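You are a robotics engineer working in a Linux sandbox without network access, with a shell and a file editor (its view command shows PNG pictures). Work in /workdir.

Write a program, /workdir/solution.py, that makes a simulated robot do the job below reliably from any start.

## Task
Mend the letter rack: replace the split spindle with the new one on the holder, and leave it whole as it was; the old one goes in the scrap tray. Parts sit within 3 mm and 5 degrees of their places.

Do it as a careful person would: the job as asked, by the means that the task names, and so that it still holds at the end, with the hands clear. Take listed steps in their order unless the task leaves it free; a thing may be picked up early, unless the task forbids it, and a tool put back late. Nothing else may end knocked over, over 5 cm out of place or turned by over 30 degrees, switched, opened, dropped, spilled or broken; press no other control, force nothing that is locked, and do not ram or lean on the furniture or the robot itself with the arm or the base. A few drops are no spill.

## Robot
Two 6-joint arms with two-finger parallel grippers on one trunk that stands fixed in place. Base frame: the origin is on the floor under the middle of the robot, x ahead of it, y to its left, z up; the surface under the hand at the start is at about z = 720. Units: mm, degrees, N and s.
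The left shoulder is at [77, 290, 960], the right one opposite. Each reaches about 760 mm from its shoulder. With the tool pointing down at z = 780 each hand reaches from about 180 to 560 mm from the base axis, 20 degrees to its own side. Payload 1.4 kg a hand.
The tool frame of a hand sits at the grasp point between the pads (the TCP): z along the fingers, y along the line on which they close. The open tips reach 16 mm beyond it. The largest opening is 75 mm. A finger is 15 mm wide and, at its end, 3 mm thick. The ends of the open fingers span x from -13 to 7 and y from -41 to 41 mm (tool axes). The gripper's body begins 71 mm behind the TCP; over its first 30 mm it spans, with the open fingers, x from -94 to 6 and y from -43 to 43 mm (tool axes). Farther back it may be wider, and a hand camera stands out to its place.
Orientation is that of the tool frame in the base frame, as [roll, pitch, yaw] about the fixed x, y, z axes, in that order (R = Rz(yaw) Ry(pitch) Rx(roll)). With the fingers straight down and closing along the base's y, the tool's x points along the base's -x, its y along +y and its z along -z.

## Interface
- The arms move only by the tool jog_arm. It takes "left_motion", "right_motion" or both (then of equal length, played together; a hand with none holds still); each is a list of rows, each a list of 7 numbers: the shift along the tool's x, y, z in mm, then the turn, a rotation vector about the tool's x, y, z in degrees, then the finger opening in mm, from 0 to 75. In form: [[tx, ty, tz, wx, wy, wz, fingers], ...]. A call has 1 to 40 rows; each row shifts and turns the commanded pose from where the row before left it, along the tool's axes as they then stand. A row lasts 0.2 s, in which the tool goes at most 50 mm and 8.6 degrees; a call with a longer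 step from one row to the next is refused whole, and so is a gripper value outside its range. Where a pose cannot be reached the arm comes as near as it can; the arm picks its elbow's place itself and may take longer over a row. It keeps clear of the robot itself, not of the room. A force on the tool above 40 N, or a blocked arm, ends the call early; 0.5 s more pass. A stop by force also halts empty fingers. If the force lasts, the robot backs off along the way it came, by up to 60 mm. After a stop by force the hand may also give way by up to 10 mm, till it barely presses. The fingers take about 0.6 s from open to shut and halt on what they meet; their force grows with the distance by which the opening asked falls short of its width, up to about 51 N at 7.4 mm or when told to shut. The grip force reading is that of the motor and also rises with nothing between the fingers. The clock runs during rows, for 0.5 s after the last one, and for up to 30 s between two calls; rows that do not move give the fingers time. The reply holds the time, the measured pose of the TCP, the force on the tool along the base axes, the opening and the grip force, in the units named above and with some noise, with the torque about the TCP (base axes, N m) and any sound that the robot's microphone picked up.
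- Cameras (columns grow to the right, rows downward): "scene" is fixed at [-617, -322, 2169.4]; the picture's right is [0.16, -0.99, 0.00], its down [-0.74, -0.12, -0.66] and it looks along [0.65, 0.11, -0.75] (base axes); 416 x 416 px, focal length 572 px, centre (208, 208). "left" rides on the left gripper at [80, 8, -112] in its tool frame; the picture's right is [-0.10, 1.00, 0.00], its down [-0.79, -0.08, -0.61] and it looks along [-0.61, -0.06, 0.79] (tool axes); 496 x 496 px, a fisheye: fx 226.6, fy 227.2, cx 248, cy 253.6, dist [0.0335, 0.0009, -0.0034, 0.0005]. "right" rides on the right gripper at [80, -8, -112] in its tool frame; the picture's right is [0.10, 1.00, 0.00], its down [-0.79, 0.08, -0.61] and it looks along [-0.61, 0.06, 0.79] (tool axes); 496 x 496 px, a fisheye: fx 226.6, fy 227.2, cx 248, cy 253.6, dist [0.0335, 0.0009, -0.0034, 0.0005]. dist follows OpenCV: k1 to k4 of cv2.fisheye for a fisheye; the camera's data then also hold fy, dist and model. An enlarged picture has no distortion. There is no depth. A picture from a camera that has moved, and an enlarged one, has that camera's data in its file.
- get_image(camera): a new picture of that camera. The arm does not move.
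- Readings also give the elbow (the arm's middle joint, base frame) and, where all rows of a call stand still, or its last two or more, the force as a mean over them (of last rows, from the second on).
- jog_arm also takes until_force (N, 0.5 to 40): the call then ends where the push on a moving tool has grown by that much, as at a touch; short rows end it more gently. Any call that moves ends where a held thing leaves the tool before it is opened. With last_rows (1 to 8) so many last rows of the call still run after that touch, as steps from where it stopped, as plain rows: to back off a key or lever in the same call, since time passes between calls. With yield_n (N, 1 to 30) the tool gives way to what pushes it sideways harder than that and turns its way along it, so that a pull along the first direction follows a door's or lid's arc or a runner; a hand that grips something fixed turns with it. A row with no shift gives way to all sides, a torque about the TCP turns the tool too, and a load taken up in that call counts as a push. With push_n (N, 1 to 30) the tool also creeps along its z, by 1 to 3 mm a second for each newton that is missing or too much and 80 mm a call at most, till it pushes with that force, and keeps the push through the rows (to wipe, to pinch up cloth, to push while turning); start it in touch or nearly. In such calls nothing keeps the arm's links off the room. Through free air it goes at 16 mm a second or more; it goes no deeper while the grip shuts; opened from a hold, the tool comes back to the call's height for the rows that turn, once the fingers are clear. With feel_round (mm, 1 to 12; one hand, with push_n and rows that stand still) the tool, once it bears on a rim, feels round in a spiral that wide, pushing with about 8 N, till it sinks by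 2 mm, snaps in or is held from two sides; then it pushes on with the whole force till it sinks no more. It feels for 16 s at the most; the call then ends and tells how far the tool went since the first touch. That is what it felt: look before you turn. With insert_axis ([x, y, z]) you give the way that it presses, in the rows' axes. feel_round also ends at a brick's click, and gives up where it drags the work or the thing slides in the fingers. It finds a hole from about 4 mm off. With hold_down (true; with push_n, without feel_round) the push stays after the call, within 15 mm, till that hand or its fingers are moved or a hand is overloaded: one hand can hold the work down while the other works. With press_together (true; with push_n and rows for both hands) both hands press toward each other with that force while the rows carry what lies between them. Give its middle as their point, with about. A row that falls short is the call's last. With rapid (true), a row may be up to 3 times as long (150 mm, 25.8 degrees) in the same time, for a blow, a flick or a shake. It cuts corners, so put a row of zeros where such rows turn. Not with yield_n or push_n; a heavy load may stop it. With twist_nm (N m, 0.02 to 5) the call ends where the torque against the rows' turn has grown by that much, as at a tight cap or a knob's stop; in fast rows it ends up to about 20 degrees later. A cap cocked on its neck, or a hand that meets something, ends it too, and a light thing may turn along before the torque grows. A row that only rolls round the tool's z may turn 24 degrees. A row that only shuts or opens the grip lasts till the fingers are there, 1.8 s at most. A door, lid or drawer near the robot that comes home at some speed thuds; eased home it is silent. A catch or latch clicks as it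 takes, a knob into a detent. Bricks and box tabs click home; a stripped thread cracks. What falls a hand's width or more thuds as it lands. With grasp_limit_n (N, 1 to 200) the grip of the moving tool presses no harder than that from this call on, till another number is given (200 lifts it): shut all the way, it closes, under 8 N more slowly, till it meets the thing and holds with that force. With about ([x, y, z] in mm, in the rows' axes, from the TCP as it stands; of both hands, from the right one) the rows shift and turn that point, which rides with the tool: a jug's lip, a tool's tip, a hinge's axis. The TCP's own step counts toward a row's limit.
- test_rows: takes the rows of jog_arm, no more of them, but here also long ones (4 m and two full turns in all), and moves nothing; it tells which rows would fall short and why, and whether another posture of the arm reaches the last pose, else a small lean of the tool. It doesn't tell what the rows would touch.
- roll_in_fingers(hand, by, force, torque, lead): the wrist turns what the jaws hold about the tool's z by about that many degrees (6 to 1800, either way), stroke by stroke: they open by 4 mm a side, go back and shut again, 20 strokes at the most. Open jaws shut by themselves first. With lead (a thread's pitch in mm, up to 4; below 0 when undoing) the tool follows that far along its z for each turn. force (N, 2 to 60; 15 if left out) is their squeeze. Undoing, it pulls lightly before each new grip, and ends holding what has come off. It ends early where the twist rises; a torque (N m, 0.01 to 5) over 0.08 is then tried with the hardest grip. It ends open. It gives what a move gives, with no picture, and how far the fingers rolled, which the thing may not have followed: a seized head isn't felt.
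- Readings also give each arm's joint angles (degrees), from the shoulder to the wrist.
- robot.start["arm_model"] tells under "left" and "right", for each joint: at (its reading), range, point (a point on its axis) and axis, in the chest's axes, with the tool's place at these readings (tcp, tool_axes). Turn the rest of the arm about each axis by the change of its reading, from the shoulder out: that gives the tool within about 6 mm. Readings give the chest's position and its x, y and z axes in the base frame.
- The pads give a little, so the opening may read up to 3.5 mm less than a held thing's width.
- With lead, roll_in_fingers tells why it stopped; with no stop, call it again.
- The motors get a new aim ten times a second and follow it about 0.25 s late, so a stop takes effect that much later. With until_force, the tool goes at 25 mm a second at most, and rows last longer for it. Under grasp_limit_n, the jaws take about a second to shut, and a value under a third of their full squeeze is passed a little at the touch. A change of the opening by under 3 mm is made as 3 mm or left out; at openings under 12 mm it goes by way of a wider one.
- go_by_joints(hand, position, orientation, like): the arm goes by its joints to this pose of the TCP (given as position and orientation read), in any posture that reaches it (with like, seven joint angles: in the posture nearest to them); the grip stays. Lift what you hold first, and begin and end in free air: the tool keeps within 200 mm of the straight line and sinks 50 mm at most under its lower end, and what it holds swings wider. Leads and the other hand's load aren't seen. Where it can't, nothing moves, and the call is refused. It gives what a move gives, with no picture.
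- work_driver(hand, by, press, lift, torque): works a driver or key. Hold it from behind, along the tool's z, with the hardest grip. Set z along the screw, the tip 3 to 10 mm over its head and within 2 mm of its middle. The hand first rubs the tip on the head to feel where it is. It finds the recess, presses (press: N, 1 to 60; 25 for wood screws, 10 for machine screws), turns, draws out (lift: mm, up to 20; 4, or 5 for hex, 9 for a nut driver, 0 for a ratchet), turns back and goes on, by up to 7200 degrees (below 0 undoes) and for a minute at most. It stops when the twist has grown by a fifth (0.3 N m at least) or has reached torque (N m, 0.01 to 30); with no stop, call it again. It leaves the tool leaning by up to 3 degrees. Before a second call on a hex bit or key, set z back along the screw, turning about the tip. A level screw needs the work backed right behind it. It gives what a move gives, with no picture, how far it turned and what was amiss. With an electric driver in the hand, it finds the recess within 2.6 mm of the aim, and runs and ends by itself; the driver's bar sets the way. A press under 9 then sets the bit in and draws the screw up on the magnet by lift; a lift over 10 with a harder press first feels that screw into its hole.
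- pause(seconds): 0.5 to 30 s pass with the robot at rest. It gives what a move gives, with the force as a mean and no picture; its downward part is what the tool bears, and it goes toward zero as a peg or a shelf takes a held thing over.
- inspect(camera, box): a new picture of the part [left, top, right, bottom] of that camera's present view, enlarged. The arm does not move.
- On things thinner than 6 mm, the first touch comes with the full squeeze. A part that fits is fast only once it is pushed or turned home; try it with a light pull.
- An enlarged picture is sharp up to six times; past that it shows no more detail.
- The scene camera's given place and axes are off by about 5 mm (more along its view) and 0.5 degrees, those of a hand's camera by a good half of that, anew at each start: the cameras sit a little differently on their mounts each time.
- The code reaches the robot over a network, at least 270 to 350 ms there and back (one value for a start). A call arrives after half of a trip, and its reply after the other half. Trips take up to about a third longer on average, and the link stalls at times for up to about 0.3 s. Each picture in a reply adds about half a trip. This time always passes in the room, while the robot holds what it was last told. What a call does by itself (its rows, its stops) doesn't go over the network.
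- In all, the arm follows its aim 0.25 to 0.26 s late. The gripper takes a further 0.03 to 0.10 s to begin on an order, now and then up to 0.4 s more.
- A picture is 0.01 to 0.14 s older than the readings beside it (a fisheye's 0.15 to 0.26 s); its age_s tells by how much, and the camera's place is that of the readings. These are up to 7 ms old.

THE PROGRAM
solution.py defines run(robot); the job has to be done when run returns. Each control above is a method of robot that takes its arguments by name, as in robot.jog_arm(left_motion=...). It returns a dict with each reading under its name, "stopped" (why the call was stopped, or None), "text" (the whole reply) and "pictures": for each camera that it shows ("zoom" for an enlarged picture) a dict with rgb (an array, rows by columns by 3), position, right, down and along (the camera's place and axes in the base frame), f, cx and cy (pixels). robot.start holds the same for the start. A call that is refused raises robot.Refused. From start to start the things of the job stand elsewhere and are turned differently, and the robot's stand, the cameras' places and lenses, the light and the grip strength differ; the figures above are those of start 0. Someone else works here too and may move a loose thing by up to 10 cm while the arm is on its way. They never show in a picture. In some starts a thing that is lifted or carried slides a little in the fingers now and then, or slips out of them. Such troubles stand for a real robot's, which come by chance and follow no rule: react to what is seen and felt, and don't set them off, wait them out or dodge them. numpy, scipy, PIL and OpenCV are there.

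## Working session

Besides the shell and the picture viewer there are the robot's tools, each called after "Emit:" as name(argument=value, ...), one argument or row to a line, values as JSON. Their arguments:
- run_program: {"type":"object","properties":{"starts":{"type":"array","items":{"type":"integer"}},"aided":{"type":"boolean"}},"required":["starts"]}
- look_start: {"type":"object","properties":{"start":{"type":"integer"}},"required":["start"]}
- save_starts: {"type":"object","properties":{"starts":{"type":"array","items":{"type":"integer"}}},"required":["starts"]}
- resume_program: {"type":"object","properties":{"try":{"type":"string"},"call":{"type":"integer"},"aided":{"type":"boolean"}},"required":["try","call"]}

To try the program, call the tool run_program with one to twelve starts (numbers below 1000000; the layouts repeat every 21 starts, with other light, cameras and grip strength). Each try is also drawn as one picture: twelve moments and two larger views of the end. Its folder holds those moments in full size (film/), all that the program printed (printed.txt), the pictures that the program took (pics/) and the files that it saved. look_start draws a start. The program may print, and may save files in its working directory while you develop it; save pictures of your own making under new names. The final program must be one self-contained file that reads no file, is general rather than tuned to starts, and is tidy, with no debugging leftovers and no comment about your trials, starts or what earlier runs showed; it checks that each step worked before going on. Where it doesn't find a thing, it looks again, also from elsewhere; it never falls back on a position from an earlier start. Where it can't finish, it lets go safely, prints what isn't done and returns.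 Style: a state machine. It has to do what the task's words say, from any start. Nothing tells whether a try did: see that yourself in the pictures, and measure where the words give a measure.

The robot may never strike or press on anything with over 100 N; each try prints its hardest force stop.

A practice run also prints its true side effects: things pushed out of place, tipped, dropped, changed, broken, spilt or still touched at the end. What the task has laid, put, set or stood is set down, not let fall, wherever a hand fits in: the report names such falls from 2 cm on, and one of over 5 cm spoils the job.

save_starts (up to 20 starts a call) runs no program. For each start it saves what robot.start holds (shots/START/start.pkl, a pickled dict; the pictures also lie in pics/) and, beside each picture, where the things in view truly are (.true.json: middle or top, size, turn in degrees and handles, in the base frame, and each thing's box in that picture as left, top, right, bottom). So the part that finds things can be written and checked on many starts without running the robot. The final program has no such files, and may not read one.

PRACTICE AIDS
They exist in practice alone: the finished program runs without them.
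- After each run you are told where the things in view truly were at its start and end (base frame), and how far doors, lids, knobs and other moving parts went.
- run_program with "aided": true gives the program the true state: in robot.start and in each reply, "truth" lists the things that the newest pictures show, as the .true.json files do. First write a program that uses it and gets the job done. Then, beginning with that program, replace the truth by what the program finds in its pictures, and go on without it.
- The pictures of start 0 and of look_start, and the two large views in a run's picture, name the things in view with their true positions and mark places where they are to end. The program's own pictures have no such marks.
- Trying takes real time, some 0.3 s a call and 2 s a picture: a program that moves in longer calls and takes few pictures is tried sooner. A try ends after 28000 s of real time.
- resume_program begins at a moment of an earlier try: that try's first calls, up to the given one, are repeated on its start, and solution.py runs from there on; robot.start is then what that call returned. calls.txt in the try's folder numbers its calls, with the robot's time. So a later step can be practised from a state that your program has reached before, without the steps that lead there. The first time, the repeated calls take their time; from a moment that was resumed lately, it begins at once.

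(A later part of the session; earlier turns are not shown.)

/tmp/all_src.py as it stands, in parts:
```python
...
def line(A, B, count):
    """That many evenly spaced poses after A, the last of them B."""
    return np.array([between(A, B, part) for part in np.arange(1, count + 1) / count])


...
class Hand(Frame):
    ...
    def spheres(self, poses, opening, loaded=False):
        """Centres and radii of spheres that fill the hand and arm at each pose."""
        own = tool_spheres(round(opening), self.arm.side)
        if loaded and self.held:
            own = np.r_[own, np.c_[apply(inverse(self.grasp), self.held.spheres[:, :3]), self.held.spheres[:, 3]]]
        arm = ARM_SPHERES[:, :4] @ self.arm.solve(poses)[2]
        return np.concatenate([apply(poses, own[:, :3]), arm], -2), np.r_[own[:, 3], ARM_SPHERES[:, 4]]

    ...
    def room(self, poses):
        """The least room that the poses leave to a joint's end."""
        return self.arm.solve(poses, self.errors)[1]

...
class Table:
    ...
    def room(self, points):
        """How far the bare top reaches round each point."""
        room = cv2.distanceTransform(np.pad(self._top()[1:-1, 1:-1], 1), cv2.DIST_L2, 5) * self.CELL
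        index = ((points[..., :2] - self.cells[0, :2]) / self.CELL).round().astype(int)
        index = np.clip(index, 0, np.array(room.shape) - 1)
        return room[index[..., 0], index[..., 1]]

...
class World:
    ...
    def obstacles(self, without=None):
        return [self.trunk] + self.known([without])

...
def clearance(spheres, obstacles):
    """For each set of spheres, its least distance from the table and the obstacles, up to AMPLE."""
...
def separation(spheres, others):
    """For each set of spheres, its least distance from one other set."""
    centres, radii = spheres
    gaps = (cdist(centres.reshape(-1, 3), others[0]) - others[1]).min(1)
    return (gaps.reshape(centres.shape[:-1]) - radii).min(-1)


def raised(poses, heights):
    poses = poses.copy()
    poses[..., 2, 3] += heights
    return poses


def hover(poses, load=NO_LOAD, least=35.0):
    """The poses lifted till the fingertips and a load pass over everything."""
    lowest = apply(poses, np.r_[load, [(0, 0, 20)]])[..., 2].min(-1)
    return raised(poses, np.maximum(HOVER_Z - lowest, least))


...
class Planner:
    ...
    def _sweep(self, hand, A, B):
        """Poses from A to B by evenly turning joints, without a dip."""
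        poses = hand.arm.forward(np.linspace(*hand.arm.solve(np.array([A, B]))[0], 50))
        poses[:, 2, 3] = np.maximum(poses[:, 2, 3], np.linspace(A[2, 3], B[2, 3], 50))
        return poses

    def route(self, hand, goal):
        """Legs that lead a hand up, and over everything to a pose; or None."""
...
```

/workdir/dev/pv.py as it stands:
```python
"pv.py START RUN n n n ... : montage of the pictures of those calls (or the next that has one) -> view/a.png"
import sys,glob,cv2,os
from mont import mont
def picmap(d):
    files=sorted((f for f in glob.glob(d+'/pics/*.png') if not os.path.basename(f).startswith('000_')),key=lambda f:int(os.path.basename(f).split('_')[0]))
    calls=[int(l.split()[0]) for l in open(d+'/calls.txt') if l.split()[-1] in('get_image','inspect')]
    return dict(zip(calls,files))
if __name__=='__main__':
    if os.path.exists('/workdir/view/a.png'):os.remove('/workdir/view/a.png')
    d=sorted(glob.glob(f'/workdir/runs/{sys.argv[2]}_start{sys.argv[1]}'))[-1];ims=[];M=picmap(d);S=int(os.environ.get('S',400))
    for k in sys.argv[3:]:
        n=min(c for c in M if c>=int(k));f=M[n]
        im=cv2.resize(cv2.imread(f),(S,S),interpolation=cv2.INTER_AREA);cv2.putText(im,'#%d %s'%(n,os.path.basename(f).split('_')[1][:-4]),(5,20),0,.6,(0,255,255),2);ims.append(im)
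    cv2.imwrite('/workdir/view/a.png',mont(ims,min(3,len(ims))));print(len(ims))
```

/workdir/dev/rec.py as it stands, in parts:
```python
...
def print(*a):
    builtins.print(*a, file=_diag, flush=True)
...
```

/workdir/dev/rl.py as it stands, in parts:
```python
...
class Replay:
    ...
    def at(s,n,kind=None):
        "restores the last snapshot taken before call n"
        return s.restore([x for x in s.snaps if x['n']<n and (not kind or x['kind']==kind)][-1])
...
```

```bash
cd /workdir; cat dev/mk.sh; bash dev/mk.sh rec; python3 -m pyflakes solution.py 2>&1 | head; awk 'length>120' src/*.py | head; rm -rf src_031; cp -r src src_031; cat dev/s.sh; cat dev/judge.py
```

```text
#!/bin/bash
# mk.sh            -> final file;  mk.sh rec [extra] -> with recorder
cd /workdir; cat src/*.py > solution.py
for f in "$@"; do cat dev/$f.py >> solution.py; done
python3 -m py_compile solution.py && wc -l solution.py
2346 solution.py
python3.13: No module named pyflakes
#!/bin/bash
# s.sh RUN : one-line-per-state summary of each try of a run
cd /workdir; python3 - "$@" <<'P'
import sys,glob,re
for d in sorted(glob.glob('runs/%s_start*'%sys.argv[1]),key=lambda d:int(d.split('start')[1])):
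    if sys.argv[2:] and d.split('start')[1] not in sys.argv[2:]:continue
    out=[];last=None;n=0
    for l in open(d+'/diag.txt'):
        l=l.rstrip();m=re.match(r' +#(\d+)',l);n=m[1] if m else n
        if re.match(r'[A-Z_]+ ',l) and not l.startswith('    '):
            w=l.split();out.append(w[0].replace('_FINIAL','F').replace('_SPINDLE','S').replace('_RAIL','R').lower())
        elif 'trouble' in l:out.append('\n   !!#%s%s\n  '%(n,l[10:110]))
        elif 'heard' in l or 'stopped' in l or 'reach' in l:last=re.findall(r"'(.*?)'",l);last=[x.replace('heard: ','')[:60] for x in last if 'so far' not in x];out.append('<%s>'%','.join(last))
        elif ' push ' in l and last:out.append(l.split()[3]+'N');last=None
        elif ' lower ' in l:out.append('[%s]'%l.split()[2])
        elif l.startswith(('calls','Traceback','CRASH')) or 'Error' in l:out.append(l)
        if ' push ' not in l and 'heard' not in l:last=None
    print(d.split('/')[1],' '.join(out))
P
"judge.py RUN : end state by the newest truth of each aided try"
import pickle,glob,sys,numpy as np
for d in sorted(glob.glob('/workdir/runs/%s_start*'%sys.argv[1]),key=lambda d:int(d.split('start')[1])):
    st,L,sn=pickle.load(open(d+'/log.pkl','rb'));th={}
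    for name,kw,r in L:
        now={}
        for t in r.get('truth') or []:now.setdefault(t['name'],[]).append(t)
            if len(v)>=dict([('spindle',3),('ball finial',2)]).get(k,1):th[k]=v
    rk=th['letter rack'][0];a=np.radians(rk['yaw']);R=np.array([[np.cos(a),np.sin(a),0],[-np.sin(a),np.cos(a),0],[0,0,1]])
    loc=lambda t:R@(np.array(t['centre'])-rk['centre'])+[0,28.25,52]
    worst=0;tilt=0
    for k,goals in (('spindle',[(-37,0,48),(0,0,48),(37,0,48)]),('top rail',[(0,0,84)]),('ball finial',[(-74,0,103),(74,0,103)])):
        for g in goals:
            e,t=min((np.linalg.norm(loc(t)-g),t['tilt']) for t in th[k]);worst=max(worst,e);tilt=max(tilt,min(t,180-t))
    sp=th['split spindle'][0];tr=th['scrap tray'][0]
    print(d.split('/')[-1],'worst %.1f tilt %d'%(worst,tilt),'rail tilt',th['top rail'][0]['tilt'],'yaw',(th['top rail'][0]['yaw']-rk['yaw']+180)%360-180,'split',np.subtract(sp['centre'],tr['centre']),'OK' if worst<3 and np.linalg.norm(np.subtract(sp['centre'],tr['centre']))<70 else 'FAILED')
```

Emit:
run_program(
  starts=[67,82,88,90,91,92,93,94,95,96,97,98],
  aided=true,
)

```text
start 67: the program ran to its end; ended at 891 s after 528 calls; force stops 0; side effects: none; picture: runs/031_start67/film.png
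truly, at the start (base frame, mm): letter rack middle [447.0, -95.0, 772.0], turned -48.0 degrees; spindle middle [402.0, -87.0, 768.0], turned -48.0 degrees; spindle middle [660.0, 28.0, 772.0], turned -18.0 degrees; spindle middle [451.0, -142.0, 768.0], turned -48.0 degrees; top rail middle [426.0, -114.0, 804.0], turned -48.0 degrees; ball finial middle [377.0, -59.0, 823.0], turned -48.0 degrees; ball finial middle [476.0, -169.0, 823.0], turned -48.0 degrees; split spindle middle [426.0, -114.0, 768.0], turned -48.0 degrees; tray top [348.0, 181.0, 724.0], turned -161.0 degrees; scrap tray middle [348.0, 181.0, 731.0], turned -161.0 degrees
truly, at the end (base frame, mm): letter rack middle [448.0, -97.0, 772.0], turned -48.0 degrees; spindle middle [402.0, -88.0, 768.0], turned -63.0 degrees; spindle middle [428.0, -116.0, 768.0], turned -32.0 degrees; spindle middle [452.0, -143.0, 768.0], turned -48.0 degrees; top rail middle [427.0, -116.0, 804.0], turned -48.0 degrees; ball finial middle [378.0, -61.0, 823.0], turned -20.0 degrees; ball finial middle [477.0, -170.0, 823.0], turned -48.0 degrees; split spindle middle [329.0, 168.0, 731.0], turned -59.0 degrees; tray top [347.0, 180.0, 724.0], turned -161.0 degrees; scrap tray middle [347.0, 180.0, 731.0], turned -161.0 degrees

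start 82: the program ran to its end; ended at 803 s after 492 calls; force stops 0; side effects: none; picture: runs/031_start82/film.png
truly, at the start (base frame, mm): letter rack middle [438.0, 56.0, 772.0], turned 4.0 degrees; spindle middle [403.0, 25.0, 768.0], turned 4.0 degrees; spindle middle [577.0, -191.0, 772.0], turned -54.0 degrees; spindle middle [477.0, 30.0, 768.0], turned 4.0 degrees; top rail middle [440.0, 28.0, 804.0], turned 4.0 degrees; ball finial middle [366.0, 23.0, 823.0], turned 4.0 degrees; ball finial middle [514.0, 32.0, 823.0], turned 4.0 degrees; split spindle middle [440.0, 28.0, 768.0], turned 4.0 degrees; tray top [318.0, 205.0, 724.0], turned -45.0 degrees; scrap tray middle [318.0, 205.0, 731.0], turned -45.0 degrees; holder middle [577.0, -191.0, 731.0], turned -54.0 degrees; letter rack leaflet middle [698.0, 182.0, 853.0], turned -54.0 degrees
truly, at the end (base frame, mm): letter rack middle [438.0, 56.0, 772.0], turned 4.0 degrees; spindle middle [402.0, 25.0, 768.0], turned 4.0 degrees; spindle middle [439.0, 28.0, 768.0], turned -42.0 degrees; spindle middle [476.0, 30.0, 768.0], turned 3.0 degrees; top rail middle [440.0, 28.0, 804.0], turned 3.0 degrees; ball finial middle [365.0, 23.0, 823.0], turned 4.0 degrees; ball finial middle [513.0, 32.0, 823.0], turned -132.0 degrees; split spindle middle [329.0, 184.0, 731.0], turned 20.0 degrees; tray top [319.0, 203.0, 724.0], turned -45.0 degrees; scrap tray middle [319.0, 203.0, 731.0], turned -45.0 degrees; holder middle [576.0, -192.0, 731.0], turned -54.0 degrees

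start 88: the program ran to its end; ended at 860 s after 520 calls; force stops 0; side effects: none; picture: runs/031_start88/film.png
truly, at the start (base frame, mm): letter rack middle [447.0, -96.0, 772.0], turned -48.0 degrees; spindle middle [402.0, -87.0, 768.0], turned -48.0 degrees; spindle middle [660.0, 28.0, 772.0], turned -18.0 degrees; spindle middle [451.0, -142.0, 768.0], turned -48.0 degrees; top rail middle [426.0, -114.0, 804.0], turned -48.0 degrees; ball finial middle [377.0, -60.0, 823.0], turned -48.0 degrees; ball finial middle [476.0, -169.0, 823.0], turned -48.0 degrees; split spindle middle [426.0, -114.0, 768.0], turned -48.0 degrees; tray top [348.0, 181.0, 724.0], turned -161.0 degrees; scrap tray middle [348.0, 181.0, 731.0], turned -161.0 degrees
truly, at the end (base frame, mm): letter rack middle [450.0, -97.0, 772.0], turned -48.0 degrees; spindle middle [404.0, -89.0, 768.0], turned -55.0 degrees; spindle middle [429.0, -116.0, 768.0], turned -32.0 degrees; spindle middle [454.0, -144.0, 768.0], turned -47.0 degrees; top rail middle [429.0, -117.0, 804.0], turned -48.0 degrees; ball finial middle [379.0, -62.0, 823.0], turned -18.0 degrees; ball finial middle [479.0, -171.0, 823.0], turned 13.0 degrees; split spindle middle [332.0, 168.0, 731.0], turned -51.0 degrees; tray top [348.0, 181.0, 724.0], turned -161.0 degrees; scrap tray middle [348.0, 181.0, 731.0], turned -161.0 degrees

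start 90: the program ran to its end; ended at 848 s after 509 calls; force stops 0; side effects: none; picture: runs/031_start90/film.png
truly, at the start (base frame, mm): letter rack middle [545.0, 55.0, 772.0], turned -86.0 degrees; spindle middle [515.0, 91.0, 768.0], turned -86.0 degrees; spindle middle [538.0, -253.0, 772.0], turned -67.0 degrees; spindle middle [520.0, 17.0, 768.0], turned -86.0 degrees; top rail middle [517.0, 54.0, 804.0], turned -86.0 degrees; ball finial middle [513.0, 128.0, 823.0], turned -86.0 degrees; ball finial middle [522.0, -20.0, 823.0], turned -86.0 degrees; split spindle middle [517.0, 54.0, 768.0], turned -86.0 degrees; tray top [570.0, 270.0, 724.0], turned -90.0 degrees; scrap tray middle [570.0, 270.0, 731.0], turned -90.0 degrees; holder middle [538.0, -253.0, 731.0], turned -67.0 degrees
truly, at the end (base frame, mm): letter rack middle [546.0, 56.0, 772.0], turned -87.0 degrees; spindle middle [515.0, 91.0, 768.0], turned -87.0 degrees; spindle middle [518.0, 54.0, 768.0], turned -87.0 degrees; spindle middle [520.0, 17.0, 768.0], turned -86.0 degrees; top rail middle [518.0, 54.0, 804.0], turned -87.0 degrees; ball finial middle [513.0, 128.0, 823.0], turned 78.0 degrees; ball finial middle [522.0, -20.0, 823.0], turned -56.0 degrees; split spindle middle [581.0, 250.0, 731.0], turned 20.0 degrees; tray top [571.0, 269.0, 724.0], turned -90.0 degrees; holder middle [538.0, -253.0, 731.0], turned -67.0 degrees; scrap tray middle [571.0, 269.0, 731.0], turned -90.0 degrees

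start 91: the program ran to its end; ended at 820 s after 496 calls; force stops 0; side effects: none; picture: runs/031_start91/film.png
truly, at the start (base frame, mm): letter rack middle [526.0, 20.0, 772.0], turned -91.0 degrees; spindle middle [499.0, 57.0, 768.0], turned -91.0 degrees; spindle middle [534.0, -156.0, 772.0], turned -81.0 degrees; spindle middle [498.0, -17.0, 768.0], turned -91.0 degrees; top rail middle [498.0, 20.0, 804.0], turned -91.0 degrees; ball finial middle [499.0, 94.0, 823.0], turned -91.0 degrees; ball finial middle [497.0, -54.0, 823.0], turned -91.0 degrees; split spindle middle [498.0, 20.0, 768.0], turned -91.0 degrees; tray top [520.0, 320.0, 724.0], turned -90.0 degrees; holder middle [534.0, -156.0, 731.0], turned -81.0 degrees; scrap tray middle [520.0, 320.0, 731.0], turned -90.0 degrees
truly, at the end (base frame, mm): letter rack middle [525.0, 20.0, 772.0], turned -91.0 degrees; spindle middle [498.0, 58.0, 768.0], turned -91.0 degrees; spindle middle [497.0, 21.0, 768.0], turned -31.0 degrees; spindle middle [496.0, -16.0, 768.0], turned -91.0 degrees; top rail middle [497.0, 21.0, 804.0], turned -91.0 degrees; ball finial middle [498.0, 95.0, 823.0], turned -15.0 degrees; ball finial middle [495.0, -53.0, 823.0], turned -76.0 degrees; split spindle middle [515.0, 341.0, 731.0], turned 178.0 degrees; tray top [520.0, 322.0, 724.0], turned -90.0 degrees; scrap tray middle [520.0, 322.0, 731.0], turned -90.0 degrees; holder middle [534.0, -156.0, 731.0], turned -81.0 degrees

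start 92: the program ran to its end; ended at 825 s after 493 calls; force stops 0; side effects: none; picture: runs/031_start92/film.png
truly, at the start (base frame, mm): letter rack middle [408.0, 6.0, 772.0], turned -119.0 degrees; spindle middle [401.0, 52.0, 768.0], turned -119.0 degrees; spindle middle [573.0, -139.0, 772.0], turned -61.0 degrees; spindle middle [365.0, -13.0, 768.0], turned -119.0 degrees; top rail middle [383.0, 19.0, 804.0], turned -119.0 degrees; ball finial middle [419.0, 84.0, 823.0], turned -119.0 degrees; ball finial middle [347.0, -45.0, 823.0], turned -119.0 degrees; split spindle middle [383.0, 19.0, 768.0], turned -119.0 degrees; tray top [318.0, 205.0, 724.0], turned -45.0 degrees; scrap tray middle [318.0, 205.0, 731.0], turned -45.0 degrees; holder middle [573.0, -139.0, 731.0], turned -61.0 degrees; letter rack leaflet middle [657.0, 304.0, 853.0], turned -48.0 degrees
truly, at the end (base frame, mm): letter rack middle [406.0, 6.0, 772.0], turned -119.0 degrees; spindle middle [400.0, 52.0, 768.0], turned -119.0 degrees; spindle middle [382.0, 20.0, 768.0], turned -119.0 degrees; spindle middle [364.0, -13.0, 768.0], turned -119.0 degrees; top rail middle [382.0, 19.0, 804.0], turned -119.0 degrees; ball finial middle [418.0, 84.0, 823.0], turned -119.0 degrees; ball finial middle [346.0, -45.0, 823.0], turned -104.0 degrees; split spindle middle [330.0, 186.0, 731.0], turned 11.0 degrees; tray top [319.0, 204.0, 724.0], turned -45.0 degrees; scrap tray middle [319.0, 204.0, 731.0], turned -45.0 degrees; letter rack leaflet middle [657.0, 304.0, 853.0], turned -48.0 degrees

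start 93: the program ran to its end; ended at 760 s after 483 calls; force stops 0; side effects: none; picture: runs/031_start93/film.png
truly, at the start (base frame, mm): letter rack middle [432.0, 0.0, 772.0], turned -67.0 degrees; spindle middle [391.0, 23.0, 768.0], turned -67.0 degrees; spindle middle [627.0, -73.0, 772.0], turned -43.0 degrees; spindle middle [420.0, -45.0, 768.0], turned -67.0 degrees; top rail middle [406.0, -11.0, 804.0], turned -67.0 degrees; ball finial middle [377.0, 57.0, 823.0], turned -67.0 degrees; ball finial middle [435.0, -79.0, 823.0], turned -67.0 degrees; split spindle middle [406.0, -11.0, 768.0], turned -67.0 degrees; tray top [344.0, 218.0, 724.0], turned -134.0 degrees; scrap tray middle [344.0, 218.0, 731.0], turned -134.0 degrees; holder middle [627.0, -73.0, 731.0], turned -43.0 degrees
truly, at the end (base frame, mm): letter rack middle [432.0, 0.0, 772.0], turned -67.0 degrees; spindle middle [391.0, 24.0, 768.0], turned -67.0 degrees; spindle middle [406.0, -10.0, 768.0], turned -37.0 degrees; spindle middle [420.0, -45.0, 768.0], turned -67.0 degrees; top rail middle [406.0, -10.0, 804.0], turned -67.0 degrees; ball finial middle [377.0, 58.0, 823.0], turned -67.0 degrees; ball finial middle [435.0, -79.0, 823.0], turned -67.0 degrees; split spindle middle [365.0, 229.0, 731.0], turned 141.0 degrees; tray top [346.0, 220.0, 724.0], turned -134.0 degrees; scrap tray middle [346.0, 220.0, 731.0], turned -134.0 degrees

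start 94: the program ran to its end; ended at 775 s after 487 calls; force stops 0; side effects: none; picture: runs/031_start94/film.png
truly, at the start (base frame, mm): letter rack middle [445.0, 12.0, 772.0], turned -83.0 degrees; spindle middle [413.0, 46.0, 768.0], turned -83.0 degrees; spindle middle [596.0, -67.0, 772.0], turned -69.0 degrees; spindle middle [422.0, -28.0, 768.0], turned -83.0 degrees; top rail middle [417.0, 9.0, 804.0], turned -83.0 degrees; ball finial middle [408.0, 82.0, 823.0], turned -83.0 degrees; ball finial middle [427.0, -65.0, 823.0], turned -83.0 degrees; split spindle middle [417.0, 9.0, 768.0], turned -83.0 degrees; tray top [334.0, 221.0, 724.0], turned 9.0 degrees; scrap tray middle [334.0, 221.0, 731.0], turned 9.0 degrees; letter rack leaflet middle [665.0, 224.0, 853.0], turned -52.0 degrees
truly, at the end (base frame, mm): letter rack middle [446.0, 13.0, 772.0], turned -83.0 degrees; spindle middle [413.0, 46.0, 768.0], turned -83.0 degrees; spindle middle [418.0, 10.0, 768.0], turned -83.0 degrees; spindle middle [422.0, -27.0, 768.0], turned -83.0 degrees; top rail middle [418.0, 10.0, 804.0], turned -83.0 degrees; ball finial middle [409.0, 83.0, 823.0], turned -83.0 degrees; ball finial middle [427.0, -64.0, 823.0], turned -83.0 degrees; split spindle middle [354.0, 232.0, 731.0], turned 134.0 degrees; tray top [335.0, 222.0, 724.0], turned 9.0 degrees; scrap tray middle [335.0, 222.0, 731.0], turned 9.0 degrees

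start 95: the program ran to its end; ended at 854 s after 516 calls; force stops 0; side effects: none; picture: runs/031_start95/film.png
truly, at the start (base frame, mm): letter rack middle [466.0, -115.0, 772.0], turned -15.0 degrees; spindle middle [423.0, -132.0, 768.0], turned -15.0 degrees; spindle middle [626.0, 83.0, 772.0], turned -22.0 degrees; spindle middle [494.0, -151.0, 768.0], turned -15.0 degrees; top rail middle [459.0, -142.0, 804.0], turned -15.0 degrees; ball finial middle [387.0, -122.0, 823.0], turned -15.0 degrees; ball finial middle [530.0, -161.0, 823.0], turned -15.0 degrees; split spindle middle [459.0, -142.0, 768.0], turned -15.0 degrees; tray top [477.0, 163.0, 724.0], turned -2.0 degrees; scrap tray middle [477.0, 163.0, 731.0], turned -2.0 degrees; holder middle [626.0, 83.0, 731.0], turned -22.0 degrees; letter rack leaflet middle [631.0, 331.0, 853.0], turned -43.0 degrees
truly, at the end (base frame, mm): letter rack middle [466.0, -115.0, 772.0], turned -15.0 degrees; spindle middle [423.0, -132.0, 768.0], turned -15.0 degrees; spindle middle [458.0, -142.0, 768.0], turned -30.0 degrees; spindle middle [494.0, -151.0, 768.0], turned -15.0 degrees; top rail middle [459.0, -142.0, 804.0], turned -15.0 degrees; ball finial middle [387.0, -122.0, 823.0], turned -16.0 degrees; ball finial middle [530.0, -161.0, 823.0], turned 120.0 degrees; split spindle middle [503.0, 168.0, 731.0], turned 144.0 degrees; tray top [478.0, 164.0, 724.0], turned -2.0 degrees; scrap tray middle [478.0, 164.0, 731.0], turned -2.0 degrees; letter rack leaflet middle [631.0, 331.0, 853.0], turned -43.0 degrees

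start 96: the program ran to its end; ended at 781 s after 477 calls; force stops 0; side effects: none; picture: runs/031_start96/film.png
truly, at the start (base frame, mm): letter rack middle [387.0, 1.0, 772.0], turned -116.0 degrees; spindle middle [378.0, 46.0, 768.0], turned -116.0 degrees; spindle middle [573.0, -110.0, 772.0], turned -62.0 degrees; spindle middle [345.0, -20.0, 768.0], turned -116.0 degrees; top rail middle [362.0, 13.0, 804.0], turned -116.0 degrees; ball finial middle [394.0, 80.0, 823.0], turned -116.0 degrees; ball finial middle [329.0, -54.0, 823.0], turned -116.0 degrees; split spindle middle [362.0, 13.0, 768.0], turned -116.0 degrees; tray top [312.0, 196.0, 724.0], turned 69.0 degrees; scrap tray middle [312.0, 196.0, 731.0], turned 69.0 degrees; holder middle [573.0, -110.0, 731.0], turned -62.0 degrees; letter rack leaflet middle [569.0, 350.0, 853.0], turned -61.0 degrees
truly, at the end (base frame, mm): letter rack middle [387.0, 1.0, 772.0], turned -116.0 degrees; spindle middle [378.0, 47.0, 768.0], turned -116.0 degrees; spindle middle [362.0, 14.0, 768.0], turned -130.0 degrees; spindle middle [345.0, -20.0, 768.0], turned -116.0 degrees; top rail middle [362.0, 14.0, 804.0], turned -116.0 degrees; ball finial middle [394.0, 80.0, 823.0], turned -101.0 degrees; ball finial middle [329.0, -53.0, 823.0], turned -86.0 degrees; split spindle middle [311.0, 172.0, 731.0], turned -16.0 degrees; tray top [311.0, 193.0, 724.0], turned 69.0 degrees; scrap tray middle [311.0, 193.0, 731.0], turned 69.0 degrees; letter rack leaflet middle [569.0, 350.0, 853.0], turned -61.0 degrees

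start 97: the program ran to its end; ended at 836 s after 517 calls; force stops 0; side effects: none; picture: runs/031_start97/film.png
truly, at the start (base frame, mm): letter rack middle [455.0, 9.0, 772.0], turned -85.0 degrees; spindle middle [424.0, 43.0, 768.0], turned -85.0 degrees; spindle middle [622.0, -148.0, 772.0], turned -22.0 degrees; spindle middle [430.0, -31.0, 768.0], turned -85.0 degrees; top rail middle [427.0, 6.0, 804.0], turned -85.0 degrees; ball finial middle [421.0, 80.0, 823.0], turned -85.0 degrees; ball finial middle [434.0, -68.0, 823.0], turned -85.0 degrees; split spindle middle [427.0, 6.0, 768.0], turned -85.0 degrees; tray top [318.0, 205.0, 724.0], turned -45.0 degrees; scrap tray middle [318.0, 205.0, 731.0], turned -45.0 degrees; letter rack leaflet middle [581.0, 289.0, 853.0], turned -29.0 degrees; holder middle [622.0, -148.0, 731.0], turned -22.0 degrees
truly, at the end (base frame, mm): letter rack middle [455.0, 9.0, 772.0], turned -85.0 degrees; spindle middle [424.0, 43.0, 768.0], turned -86.0 degrees; spindle middle [427.0, 6.0, 768.0], turned -10.0 degrees; spindle middle [430.0, -31.0, 768.0], turned -85.0 degrees; top rail middle [427.0, 7.0, 804.0], turned -86.0 degrees; ball finial middle [421.0, 80.0, 823.0], turned -84.0 degrees; ball finial middle [433.0, -67.0, 823.0], turned -85.0 degrees; split spindle middle [342.0, 195.0, 731.0], turned 140.0 degrees; tray top [322.0, 207.0, 724.0], turned -45.0 degrees; scrap tray middle [322.0, 207.0, 731.0], turned -45.0 degrees; letter rack leaflet middle [581.0, 289.0, 853.0], turned -29.0 degrees

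start 98: the program ran to its end; ended at 836 s after 525 calls; force stops 0; side effects: none; picture: runs/031_start98/film.png
truly, at the start (base frame, mm): letter rack middle [502.0, -52.0, 772.0], turned -73.0 degrees; spindle middle [464.0, -25.0, 768.0], turned -73.0 degrees; spindle middle [503.0, -251.0, 772.0], turned -147.0 degrees; spindle middle [486.0, -95.0, 768.0], turned -73.0 degrees; top rail middle [475.0, -60.0, 804.0], turned -73.0 degrees; ball finial middle [453.0, 11.0, 823.0], turned -73.0 degrees; ball finial middle [497.0, -131.0, 823.0], turned -73.0 degrees; split spindle middle [475.0, -60.0, 768.0], turned -73.0 degrees; tray top [687.0, 151.0, 724.0], turned -34.0 degrees; holder middle [503.0, -251.0, 731.0], turned -147.0 degrees; scrap tray middle [687.0, 151.0, 731.0], turned -34.0 degrees
truly, at the end (base frame, mm): letter rack middle [501.0, -51.0, 772.0], turned -73.0 degrees; spindle middle [463.0, -24.0, 768.0], turned -72.0 degrees; spindle middle [474.0, -59.0, 768.0], turned 137.0 degrees; spindle middle [485.0, -94.0, 768.0], turned -73.0 degrees; top rail middle [474.0, -59.0, 804.0], turned -73.0 degrees; ball finial middle [452.0, 11.0, 823.0], turned 62.0 degrees; ball finial middle [496.0, -130.0, 823.0], turned -78.0 degrees; split spindle middle [677.0, 168.0, 731.0], turned 146.0 degrees; tray top [688.0, 151.0, 724.0], turned -34.0 degrees; holder middle [502.0, -251.0, 731.0], turned -147.0 degrees
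```

```bash
cd /workdir; python3 dev/judge.py 031; bash dev/s.sh 031
```

```text
031_start67 worst 1.0 tilt 0 rail tilt 0 yaw 0.0 split [-18. -12.   0.] OK
031_start82 worst 1.3 tilt 0 rail tilt 0 yaw -1.0 split [ 10. -19.   0.] OK
031_start88 worst 1.2 tilt 0 rail tilt 0 yaw 0.0 split [-16. -13.   0.] OK
031_start90 worst 1.0 tilt 0 rail tilt 0 yaw 0.0 split [ 10. -19.   0.] OK
031_start91 worst 0.8 tilt 0 rail tilt 0 yaw 0.0 split [-5. 19.  0.] OK
031_start92 worst 1.0 tilt 0 rail tilt 0 yaw 0.0 split [ 11. -18.   0.] OK
031_start93 worst 1.1 tilt 0 rail tilt 0 yaw 0.0 split [19.  9.  0.] OK
031_start94 worst 0.5 tilt 0 rail tilt 0 yaw 0.0 split [19. 10.  0.] OK
031_start95 worst 1.2 tilt 0 rail tilt 0 yaw 0.0 split [25.  4.  0.] OK
031_start96 worst 0.7 tilt 0 rail tilt 0 yaw 0.0 split [  0. -21.   0.] OK
031_start97 worst 0.7 tilt 0 rail tilt 0 yaw -1.0 split [ 20. -12.   0.] OK
031_start98 worst 0.7 tilt 0 rail tilt 0 yaw 0.0 split [-11.  17.   0.] OK
031_start67 pullf [-0.6] <pop> 15N park [-1.2] pullf [-0.4] <pop> 9N park [-0.7] liftr park [-1.8] scrap [-2.4] fits [8.3] [-1.4] fitr [16.9] [-2.3] fitf 
   !!#400 the finial has moved
   fitf [0.4] <snap> 22N fitf [0.7] <snap> 17N calls 528 cpu 173 clock 891.0
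031_start82 pullf [-1.0] <pop> 13N park [-1.0] pullf [0.6] <pop> 7N park 
   !!#118 there is no free way for the left hand
   park 
   !!#118 there is no free way for the left hand
   park [0.4] liftr park [-0.9] scrap [-2.3] fits [-0.8] fitr [-0.4] fitf [1.1] <snap> 22N fitf [-1.2] <snap> 10N calls 492 cpu 154 clock 802.8
031_start88 pullf [0.1] <pop> 11N park [0.3] pullf [-1.4] <pop> 13N park [-1.3] liftr park [-1.8] scrap [-3.3] fits [7.8] [-1.7] fitr [20.8] [20.3] [0.2] fitf [-1.5] <snap> 17N fitf [0.9] <snap> 24N calls 520 cpu 181 clock 859.8
031_start90 pullf [-0.1] <pop> 9N park [-0.3] pullf [-3.0] <pop> 13N park [0.4] liftr park [-0.2] scrap [-2.9] fits [-0.4] fitr [-0.1] fitf [1.2] <snap> 17N fitf [1.9] <snap> 20N calls 509 cpu 129 clock 847.8
031_start91 pullf [0.6] <pop> 9N park [-0.1] pullf [-0.7] <pop> 13N park [-1.1] liftr park [0.1] scrap [-2.8] fits [-0.4] fitr [0.2] fitf [0.9] <snap> 10N fitf [5.8] [0.6] <snap> 20N calls 496 cpu 123 clock 819.5
031_start92 pullf [-0.2] <pop> 15N park [0.1] pullf [-0.6] <pop> 11N park [-1.1] liftr park [2.3] scrap [-3.7] fits [-0.6] fitr [0.2] fitf [0.9] <snap> 22N fitf [0.7] <snap> 14N calls 493 cpu 168 clock 824.5
031_start93 pullf [0.0] <pop> 9N park [0.5] pullf [0.3] <pop> 11N park [-0.8] liftr park [0.5] scrap [-1.9] fits [-1.2] fitr [-0.1] fitf [1.8] <snap> 12N fitf [1.1] <snap> 17N calls 483 cpu 116 clock 759.4
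031_start94 pullf [1.4] <pop> 13N park [-0.3] pullf [0.1] <pop> 9N park [-0.6] liftr park [-0.7] scrap [-3.8] fits [-1.3] fitr [-0.8] fitf [0.8] <snap> 17N fitf [6.1] [0.1] <snap> 14N calls 487 cpu 112 clock 774.9
031_start95 pullf [0.1] <pop> 17N park [-0.1] pullf [-1.1] <pop> 11N park [-1.8] liftr park [1.9] scrap [-1.7] fits [-0.6] fitr [19.7] [-0.2] fitf [0.5] <snap> 20N fitf [1.3] <snap> 17N calls 516 cpu 116 clock 853.7
031_start96 pullf [-0.4] <pop> 11N park [-0.3] pullf [0.4] <pop> 9N park [-1.0] liftr park [0.3] scrap [-2.0] fits [-0.3] fitr [-0.5] fitf [0.6] <snap> 12N fitf [-0.3] <snap> 7N calls 477 cpu 164 clock 780.7
031_start97 pullf [-0.2] <pop> 11N park [-0.7] pullf [-0.7] <pop> 9N park [-2.5] liftr park [1.4] scrap [-1.5] fits [-0.9] fitr [-0.2] fitf [1.1] <snap> 14N fitf [0.6] <snap> 12N calls 517 cpu 175 clock 835.7
031_start98 pullf [-1.1] <pop> 9N park [-1.1] pullf [-0.5] <pop> 11N park [-2.6] liftr park [-1.0] scrap [-1.9] fits [9.4] [-0.4] fitr [-1.3] fitf [5.2] [-1.1] <snap> 12N fitf 
   !!#456 the finial has moved
   fitf [0.7] <snap> 12N calls 525 cpu 148 clock 835.8
```

View /workdir/runs/031_start67/film.png

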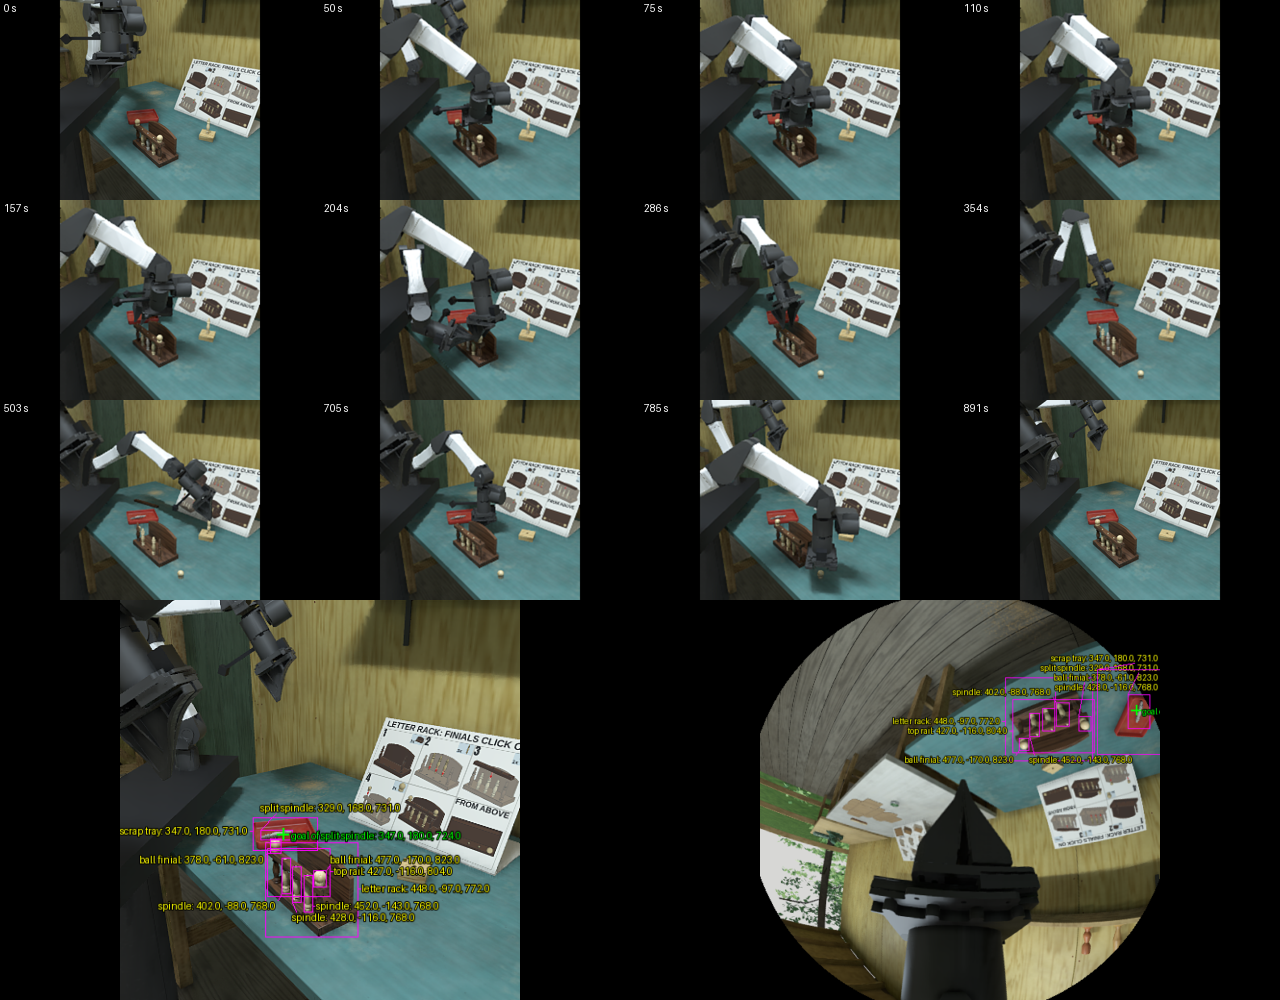

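```bash
cd /workdir/dev; grep -n "#11[0-9]\|#12[0-5]\|trouble\|PARK" ../runs/031_start82/diag.txt | head -30; cat > t_82.py <<'EOF'
from rl import *
R=Replay(82,'031');W=R.W
print([(s['n'],s['kind']) for s in R.snaps if 110<s['n']<125])
R.at(119,'PARK');P=Planner(W)
for h in W.hands:print(h.name,h.held and h.held.name,h.point,h.angles,h.room(h.world),h.gap)
for hand in W.hands:
    other=W.other(hand)
    beside=other.spheres(other.world,other.gap,True)
    rise = line(hand.world, hover(hand.world, hand.load, 0.0), 50)
    print(hand.name,'rise',rise[-1][2,3]-rise[0][2,3],hand.room(rise)[::7],'apart',separation(hand.spheres(rise, hand.gap, True), beside)[::7])
    for lift in (0,40,90):
        top=rise[-1];stops=[top,raised(top,lift),hand.home]
        path=np.concatenate([P._sweep(hand,A,B) for A,B in zip(stops,stops[1:])]);sp=hand.spheres(path,hand.gap,True)
        print(lift,'clear',clearance(sp,W.obstacles(hand.held)).min(),'sep',separation(sp,beside)[::5],'room',hand.room(path).min())
    print(P.route(hand,hand.home) is not None)
EOF
python3 t_82.py
```

```text
34:PARK finial
52:    #110 settle 1 [0.4 0.2 0.6] [-0.3  0.   0. ]
53:    #112 push l 5 moved [ 0.  -0.6  1. ] F [-1.   0.8 -3.9] r 9 moved [-0.5 -1.1 -3.1] F [-0.7 -1.2  8.4]
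54:    #113 ['heard: pop']
55:    #113 push l 7 moved [ 6.2 -8.8 25.2] F [-0.9  0.5  0. ] r 12 moved [-1.3 -0.6 -3. ] F [ 0.8 -0.2  7.8]
56:    #114 lift None gap 19.8 
57:    #118 look lz d[-0.7 -1.8 -0. ] e[ 1.7 -0.7  0.8 -1.3  2.2 -0.9] rac0.9 tra0.9 rai0.9 fin0.6 held 23/35 grip [-1.   0.1 -0.8] [-0.  -0.2 -0. ]
58:PARK finial
59:  trouble: there is no free way for the left hand
60:PARK finial
61:  trouble: there is no free way for the left hand
62:PARK finial
63:    #124 travel l t26 az-97 q6 40 room21 [399. 325. 879.] off [ 1.1 -0.7 -1.7]
64:    #125 look l d[4.1 1.4 5.7] e[ 1.4 -1.1  0.2 -1.2  1.4 -0.9] rac0.6 tra0.8 rai0.9 fin0.5 fin0.8 held 27/29 grip [-1.   0.1 -0.8] [ 0.  -1.   0.1]
79:PARK rail
[(116, 'look'), (118, 'PARK'), (120, 'PARK'), (122, 'PARK'), (124, 'look')]
left finial [516.14  15.1  858.5 ] [17.8 58.5 55.1 57.  60.  86.2] 14.070747875396293 19.8
right None [462.02  17.39 828.95] [28.5 47.1 81.3 24.3 63.8 44. ] 26.414959602139916 0.0
left rise 20.3589217294342 [14.04 13.86 13.67 13.47 13.27 13.05 12.83 12.6 ] apart [4.15 3.78 3.32 1.95 1.14 1.03 1.62 2.83]
0 clear 20.0 sep [  2.85   2.85   2.85   2.85   2.85   2.85   2.85   2.85   2.85   2.85   2.85  22.45  59.26  96.84 136.34 176.27 215.66 254.03 291.06 319.88] room 12.621219064615246
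40 clear 20.0 sep [  2.85   2.79   2.83   2.15   0.42  -1.07  -2.52  -3.98  -4.81  -4.88  -4.62  33.69  74.85 111.93 149.57 187.11 224.01 259.95 294.5  320.98] room 8.508859505647877
90 clear 20.0 sep [  2.85   2.25  -2.06  -6.46  -8.07  -5.23  -0.39   5.48  11.22  17.26  18.04  43.82  81.19 122.   163.59 204.94 238.55 270.18 300.47 323.47] room -3.8586734492865884
False
right rise 41.77840938484837 [26.39 26.17 25.93 25.68 25.41 25.12 24.81 24.48] apart [ 4.47  5.96  7.68  9.74 11.28 10.26  4.63 -0.92]
0 clear 20.0 sep [ -0.95  -0.95  -0.95  -0.95  -0.95  -0.95  -0.95  -0.95  -0.95  -0.95  -0.95   5.54  41.5   83.63 123.52 161.79 201.8  241.78 279.11 307.72] room 24.47518227037452
40 clear 20.0 sep [ -0.95  -4.74  -8.47 -12.1  -15.62 -18.98 -22.14 -25.   -27.45 -29.36 -30.38   9.52  50.18  85.03 123.48 164.34 204.97 244.6  282.75 309.3 ] room 21.76066217987327
90 clear 20.0 sep [ -0.95  -9.59 -17.81 -25.21 -30.84 -32.88 -30.2  -24.22 -21.52 -22.25 -24.1    9.08  43.33  84.78 127.32 169.26 209.64 248.29 285.19 311.43] room 16.82896029956967
False
```

```bash
cd /workdir; ls runs/031_start67 | head; cat runs/031_start67/printed.txt | head -30; grep -l "slipped" runs/02[3-9]*/diag.txt runs/03*/diag.txt; cat dev/rec.py; cat dev/x_drop.py; du -sh runs; df -h /workdir | tail -1
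```

```text
calls.txt
diag.txt
film
film.png
log.pkl
pics
printed.txt
solution.py
runs/023_start16/diag.txt
runs/024_start0/diag.txt
runs/024_start12/diag.txt
runs/024_start13/diag.txt
runs/024_start14/diag.txt
runs/024_start15/diag.txt
runs/024_start25/diag.txt
runs/024_start28/diag.txt
runs/024_start30/diag.txt
runs/025_start13/diag.txt
runs/025_start22/diag.txt
runs/025_start28/diag.txt
runs/025_start32/diag.txt
runs/025_start33/diag.txt
runs/025_start6/diag.txt
runs/025_start8/diag.txt
runs/026_start35/diag.txt
runs/026_start36/diag.txt
runs/026_start37/diag.txt
runs/026_start38/diag.txt
runs/026_start39/diag.txt
runs/026_start40/diag.txt
runs/026_start41/diag.txt
runs/026_start42/diag.txt
runs/026_start43/diag.txt
runs/026_start44/diag.txt
runs/026_start45/diag.txt
runs/026_start8/diag.txt
runs/027_start47/diag.txt
runs/027_start56/diag.txt
runs/028_start68/diag.txt
runs/029_start70/diag.txt
runs/029_start71/diag.txt
runs/029_start72/diag.txt
runs/029_start74/diag.txt
runs/029_start75/diag.txt
runs/029_start76/diag.txt
runs/029_start77/diag.txt
runs/029_start78/diag.txt
runs/029_start79/diag.txt
runs/029_start80/diag.txt
runs/029_start81/diag.txt


# ---- dev: recorder and diagnostics
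import pickle, time, traceback
np.set_printoptions(precision=1, suppress=True, linewidth=200)
import builtins, sys
_diag = open('diag.txt', 'w') if 'OFFLINE' not in globals() else sys.stdout
def print(*a):
    builtins.print(*a, file=_diag, flush=True)
class Recorder:
    def __init__(s, robot):
        s._r = robot; s.start = robot.start; s.Refused = robot.Refused; s.log = []
    def __getattr__(s, name):
        def call(**kw):
            r = getattr(s._r, name)(**kw)
            s.log.append((name, kw, {**r, 'pictures': {c: {k: v for k, v in p.items() if k != 'rgb'} for c, p in r.get('pictures', {}).items()}}))
            extra = [l for l in r['text'].split('\n') if not l.startswith(('left_', 'right_', 'clock', 'chest', 'left joints', 'right joints', 'stops so far'))]
            if extra and name == 'jog_arm': print('    #%d' % len(s.log), extra)
            return r
        return call
def _wrap(cls, name, after):
    old = getattr(cls, name)
    def new(self, *a, **k):
        ctx = after(self, *a, **k); next(ctx)
        r = old(self, *a, **k)
        try: ctx.send(r)
        except StopIteration: pass
        return r
    setattr(cls, name, new)
def _n(w): return '#%d' % len(w.robot.log)
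def _desc(h, T):
    q, room, _ = h.arm.solve(T); z = T[:3, 2]
    return '%s t%.0f az%.0f q6 %.0f room%.0f' % (h.name[0], np.degrees(np.arccos(min(1, -z[2]))), heading(z), q[5], room)
_snaps = []
def _snap(w, kind, *args):
    if not hasattr(w, '_all'): w._all = list(w.things)
    frames = w._all + [h.grip for h in w.hands]
    ref = lambda x: ('thing', w._all.index(x)) if isinstance(x, Thing) else ('hand', w.hands.index(x)) if isinstance(x, Hand) else [ref(y) for y in x] if isinstance(x, list) else x
    _snaps.append(dict(n=len(w.robot.log), kind=kind, args=[ref(a) for a in args], bare=np.packbits(w.table.bare),
        things=[(frames.index(t.parent) if t.parent else None, t.local, t.known) for t in w._all], spreads=[t.spread for t in w._all],
        hands=[dict(errors=h.errors, mount=h.mount.local, grip=h.grip.local, calibrated=h.calibrated, command=h.command, opening=h.opening) for h in w.hands]))
def _state(name):
    def f(j, part):
        _snap(j.world, name, part); yield
    return f
for _s in State:
    if _s.name != 'CLEAR': _wrap(Job, _s.name.lower(), _state(_s.name))
def _recover(w, hand, thing, area):
    _snap(w, 'recover', hand, thing, area); t = time.process_time()
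    r = yield
    print('    %s recover' % _n(w), thing.name, r and (thing.middle, 'in rack', apply(inverse(w.rack.world), thing.middle), 'lean %.0f' % lean(thing.world), 'askew' * (thing.spread == ASKEW), thing.parent and thing.parent.name), '%.0fs' % (time.process_time() - t))
_wrap(World, 'recover', _recover)
def _look(w, hand, wanted, points=None):
    _snap(w, 'look', hand, wanted, points)
    p = hand.point; g = hand.grip.local; P = {t: t.point for t in w.things}
    f = yield
    out = ' '.join('%s%.1f' % (t.name[:3], f.share(t)) + ('(%.0f)' % norm(t.point - P[t]) if t.parent is None and norm(t.point - P[t]) > 2.5 else '') for t in w.things if f.support(t)[1] > 10)
    if hand.held: out += ' held %d/%d' % f.support(hand.held) + ' grip %s %s' % (hand.grip.local[:3, 3] - PADS, rotvec(hand.grip.local))
    print('    %s look %s%s d%s e%s' % (_n(w), hand.name[0], '' if points is None else 'z', hand.point - p, hand.errors), out)
_wrap(World, 'look', _look)
def _locate(w, hand, view, thing, *a, **k):
    f = yield
    print('    %s locate %s %s' % (_n(w), hand.name[0], thing.name), f and ('%.2f' % f.share(*w.group(thing)), int(f.support(*w.group(thing))[0]), thing.point, round(heading(thing.world[:3, 0])), round(lean(thing.world))))
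_wrap(World, 'locate', _locate)
def _survey(w):
    _snap(w, 'survey')
    yield
    print('    %s survey' % _n(w), [(t.name[:4], *t.point[:2].round().tolist(), round(heading(t.world[:3, 0]))) for t in w.things[:4] if t.known], [h.errors for h in w.hands])
_wrap(World, 'survey', _survey)
def _transfer(p, part, places):
    r = yield
    print('    transfer', part.name, r and (_desc(r[0], part.world @ r[1]), 'grasp', r[1][:3, 3], round(180 - lean(r[1]))))
_wrap(Planner, 'transfer', _transfer)
def _travel(m, hand, goal):
    yield
    print('    %s travel' % _n(m.world), _desc(hand, goal), goal[:3, 3].round(), 'off', hand.point - goal[:3, 3])
_wrap(Motion, 'travel', _travel)
def _settle(m, hand, frame, goal, level=True):
    n = len(m.world.robot.log)
    yield
    print('    %s settle %d' % (_n(m.world), len(m.world.robot.log) - n), frame.point - goal[:3, 3], rotvec(frame.world @ inverse(goal)))
_wrap(Motion, 'settle', _settle)
_trace = []
def _steer(m, hand, frame, goal, rise=None):
    yield
    _trace.append('%.0f:%.1f/%.1f/%.0f' % (frame.point[2] - goal[2, 3], norm((frame.point - goal[:3, 3])[:2]), turn_between(goal, frame.world), hand.lag))
_wrap(Motion, 'steer', _steer)
def _guided(tag):
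    def f(m, hand, *a):
        del _trace[:]
        r = yield
        print('    %s %s' % (_n(m.world), tag), r and '%.1f' % r, 'gap', hand.gap, ' '.join(_trace))
    return f
_wrap(Motion, 'lower', _guided('lower')); _wrap(Motion, 'lift', _guided('lift'))
def _press(m, forces):
    yield
    print('    %s push' % _n(m.world), *['%s %.0f moved %s F %s' % (p.hand.name[0], f, p.hand.read[:3, 3] - p.commands([0.])[0][:3, 3], np.array(m.world.robot.log[-1][2][p.hand.name + '_wrist_force'])) for p, f in list(forces.items())[::-1]])
_wrap(Motion, 'press', _press)
def _run(robot): Job(robot).run()
def run(robot):
    rec = Recorder(robot); t0 = time.process_time()
    try: _run(rec)
    except Exception: print(traceback.format_exc()); builtins.print('CRASH')
    finally:
        print('calls', len(rec.log), 'cpu %.0f' % (time.process_time() - t0), 'clock', max([r.get('clock', 0) for _, _, r in rec.log] + [0]))
        if 'OFFLINE' not in globals(): pickle.dump((robot.start, rec.log, _snaps), open('log.pkl', 'wb'))


# ---- dev: artificial drops, by opening the fingers for a moment while a part is carried
DROP = dict(rng=None, due={}, count=0)
DROP_P = {'finial': 0.35, 'rail': 0.12, 'split spindle': 0.12, 'new spindle': 0.2}
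DROP_MOST = 2
_old_hold = Hand.hold
def _hold(hand, part):
    _old_hold(hand, part)
    if DROP['rng'] is None: DROP['rng'] = np.random.default_rng(int(abs(hand.read[:3, 3]).sum() * 1000) % 99991)
    rng = DROP['rng']; DROP['due'].pop(hand, None)
    if DROP['count'] < DROP_MOST and rng.random() < DROP_P.get(part.name, 0):
        DROP['due'][hand] = dict(z=hand.read[2, 3] + 30, rows=int(rng.uniform(3, 22)), armed=False)
Hand.hold = _hold
_old_rows = Hand.rows
def _rows(hand, commands):
    rows = _old_rows(hand, commands); d = DROP['due'].get(hand)
    if d and hand.held and not DROP.get('pressing'):
        for k, c in enumerate(commands):
            d['armed'] |= c[2, 3] > d['z']
            d['rows'] -= d['armed']
            if d['rows'] <= 0:
                rows += [[0, 0, 0, 0, 0, 0, 0.0] for _ in range(min(40, k + 8) - len(rows))]
                if len(rows) < k + 8: break
                for r in rows[k:k + 3]: r[6] = hand.gap + 10
                print('  trouble: (injected drop of the %s at %s, in rack %s)' % (hand.held.name, (c @ inverse(hand.grasp))[:3, 3].round(), apply(inverse(DROP['world'].rack.world), (c @ inverse(hand.grasp))[:3, 3]).round()))
                DROP['count'] += 1; del DROP['due'][hand]
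                break
        else: d['rows'] -= 4 * d['armed']
    return rows
Hand.rows = _rows
_old_init = World.__init__
def _init(w, robot):
    _old_init(w, robot); DROP['world'] = w
World.__init__ = _init
_old_press = Motion.press
def _press2(m, forces):
    DROP['pressing'] = True
    try: return _old_press(m, forces)
    finally: DROP['pressing'] = False
Motion.press = _press2
5.7G	runs
/dev/vda        252G  7.3G   74G   9% /
```

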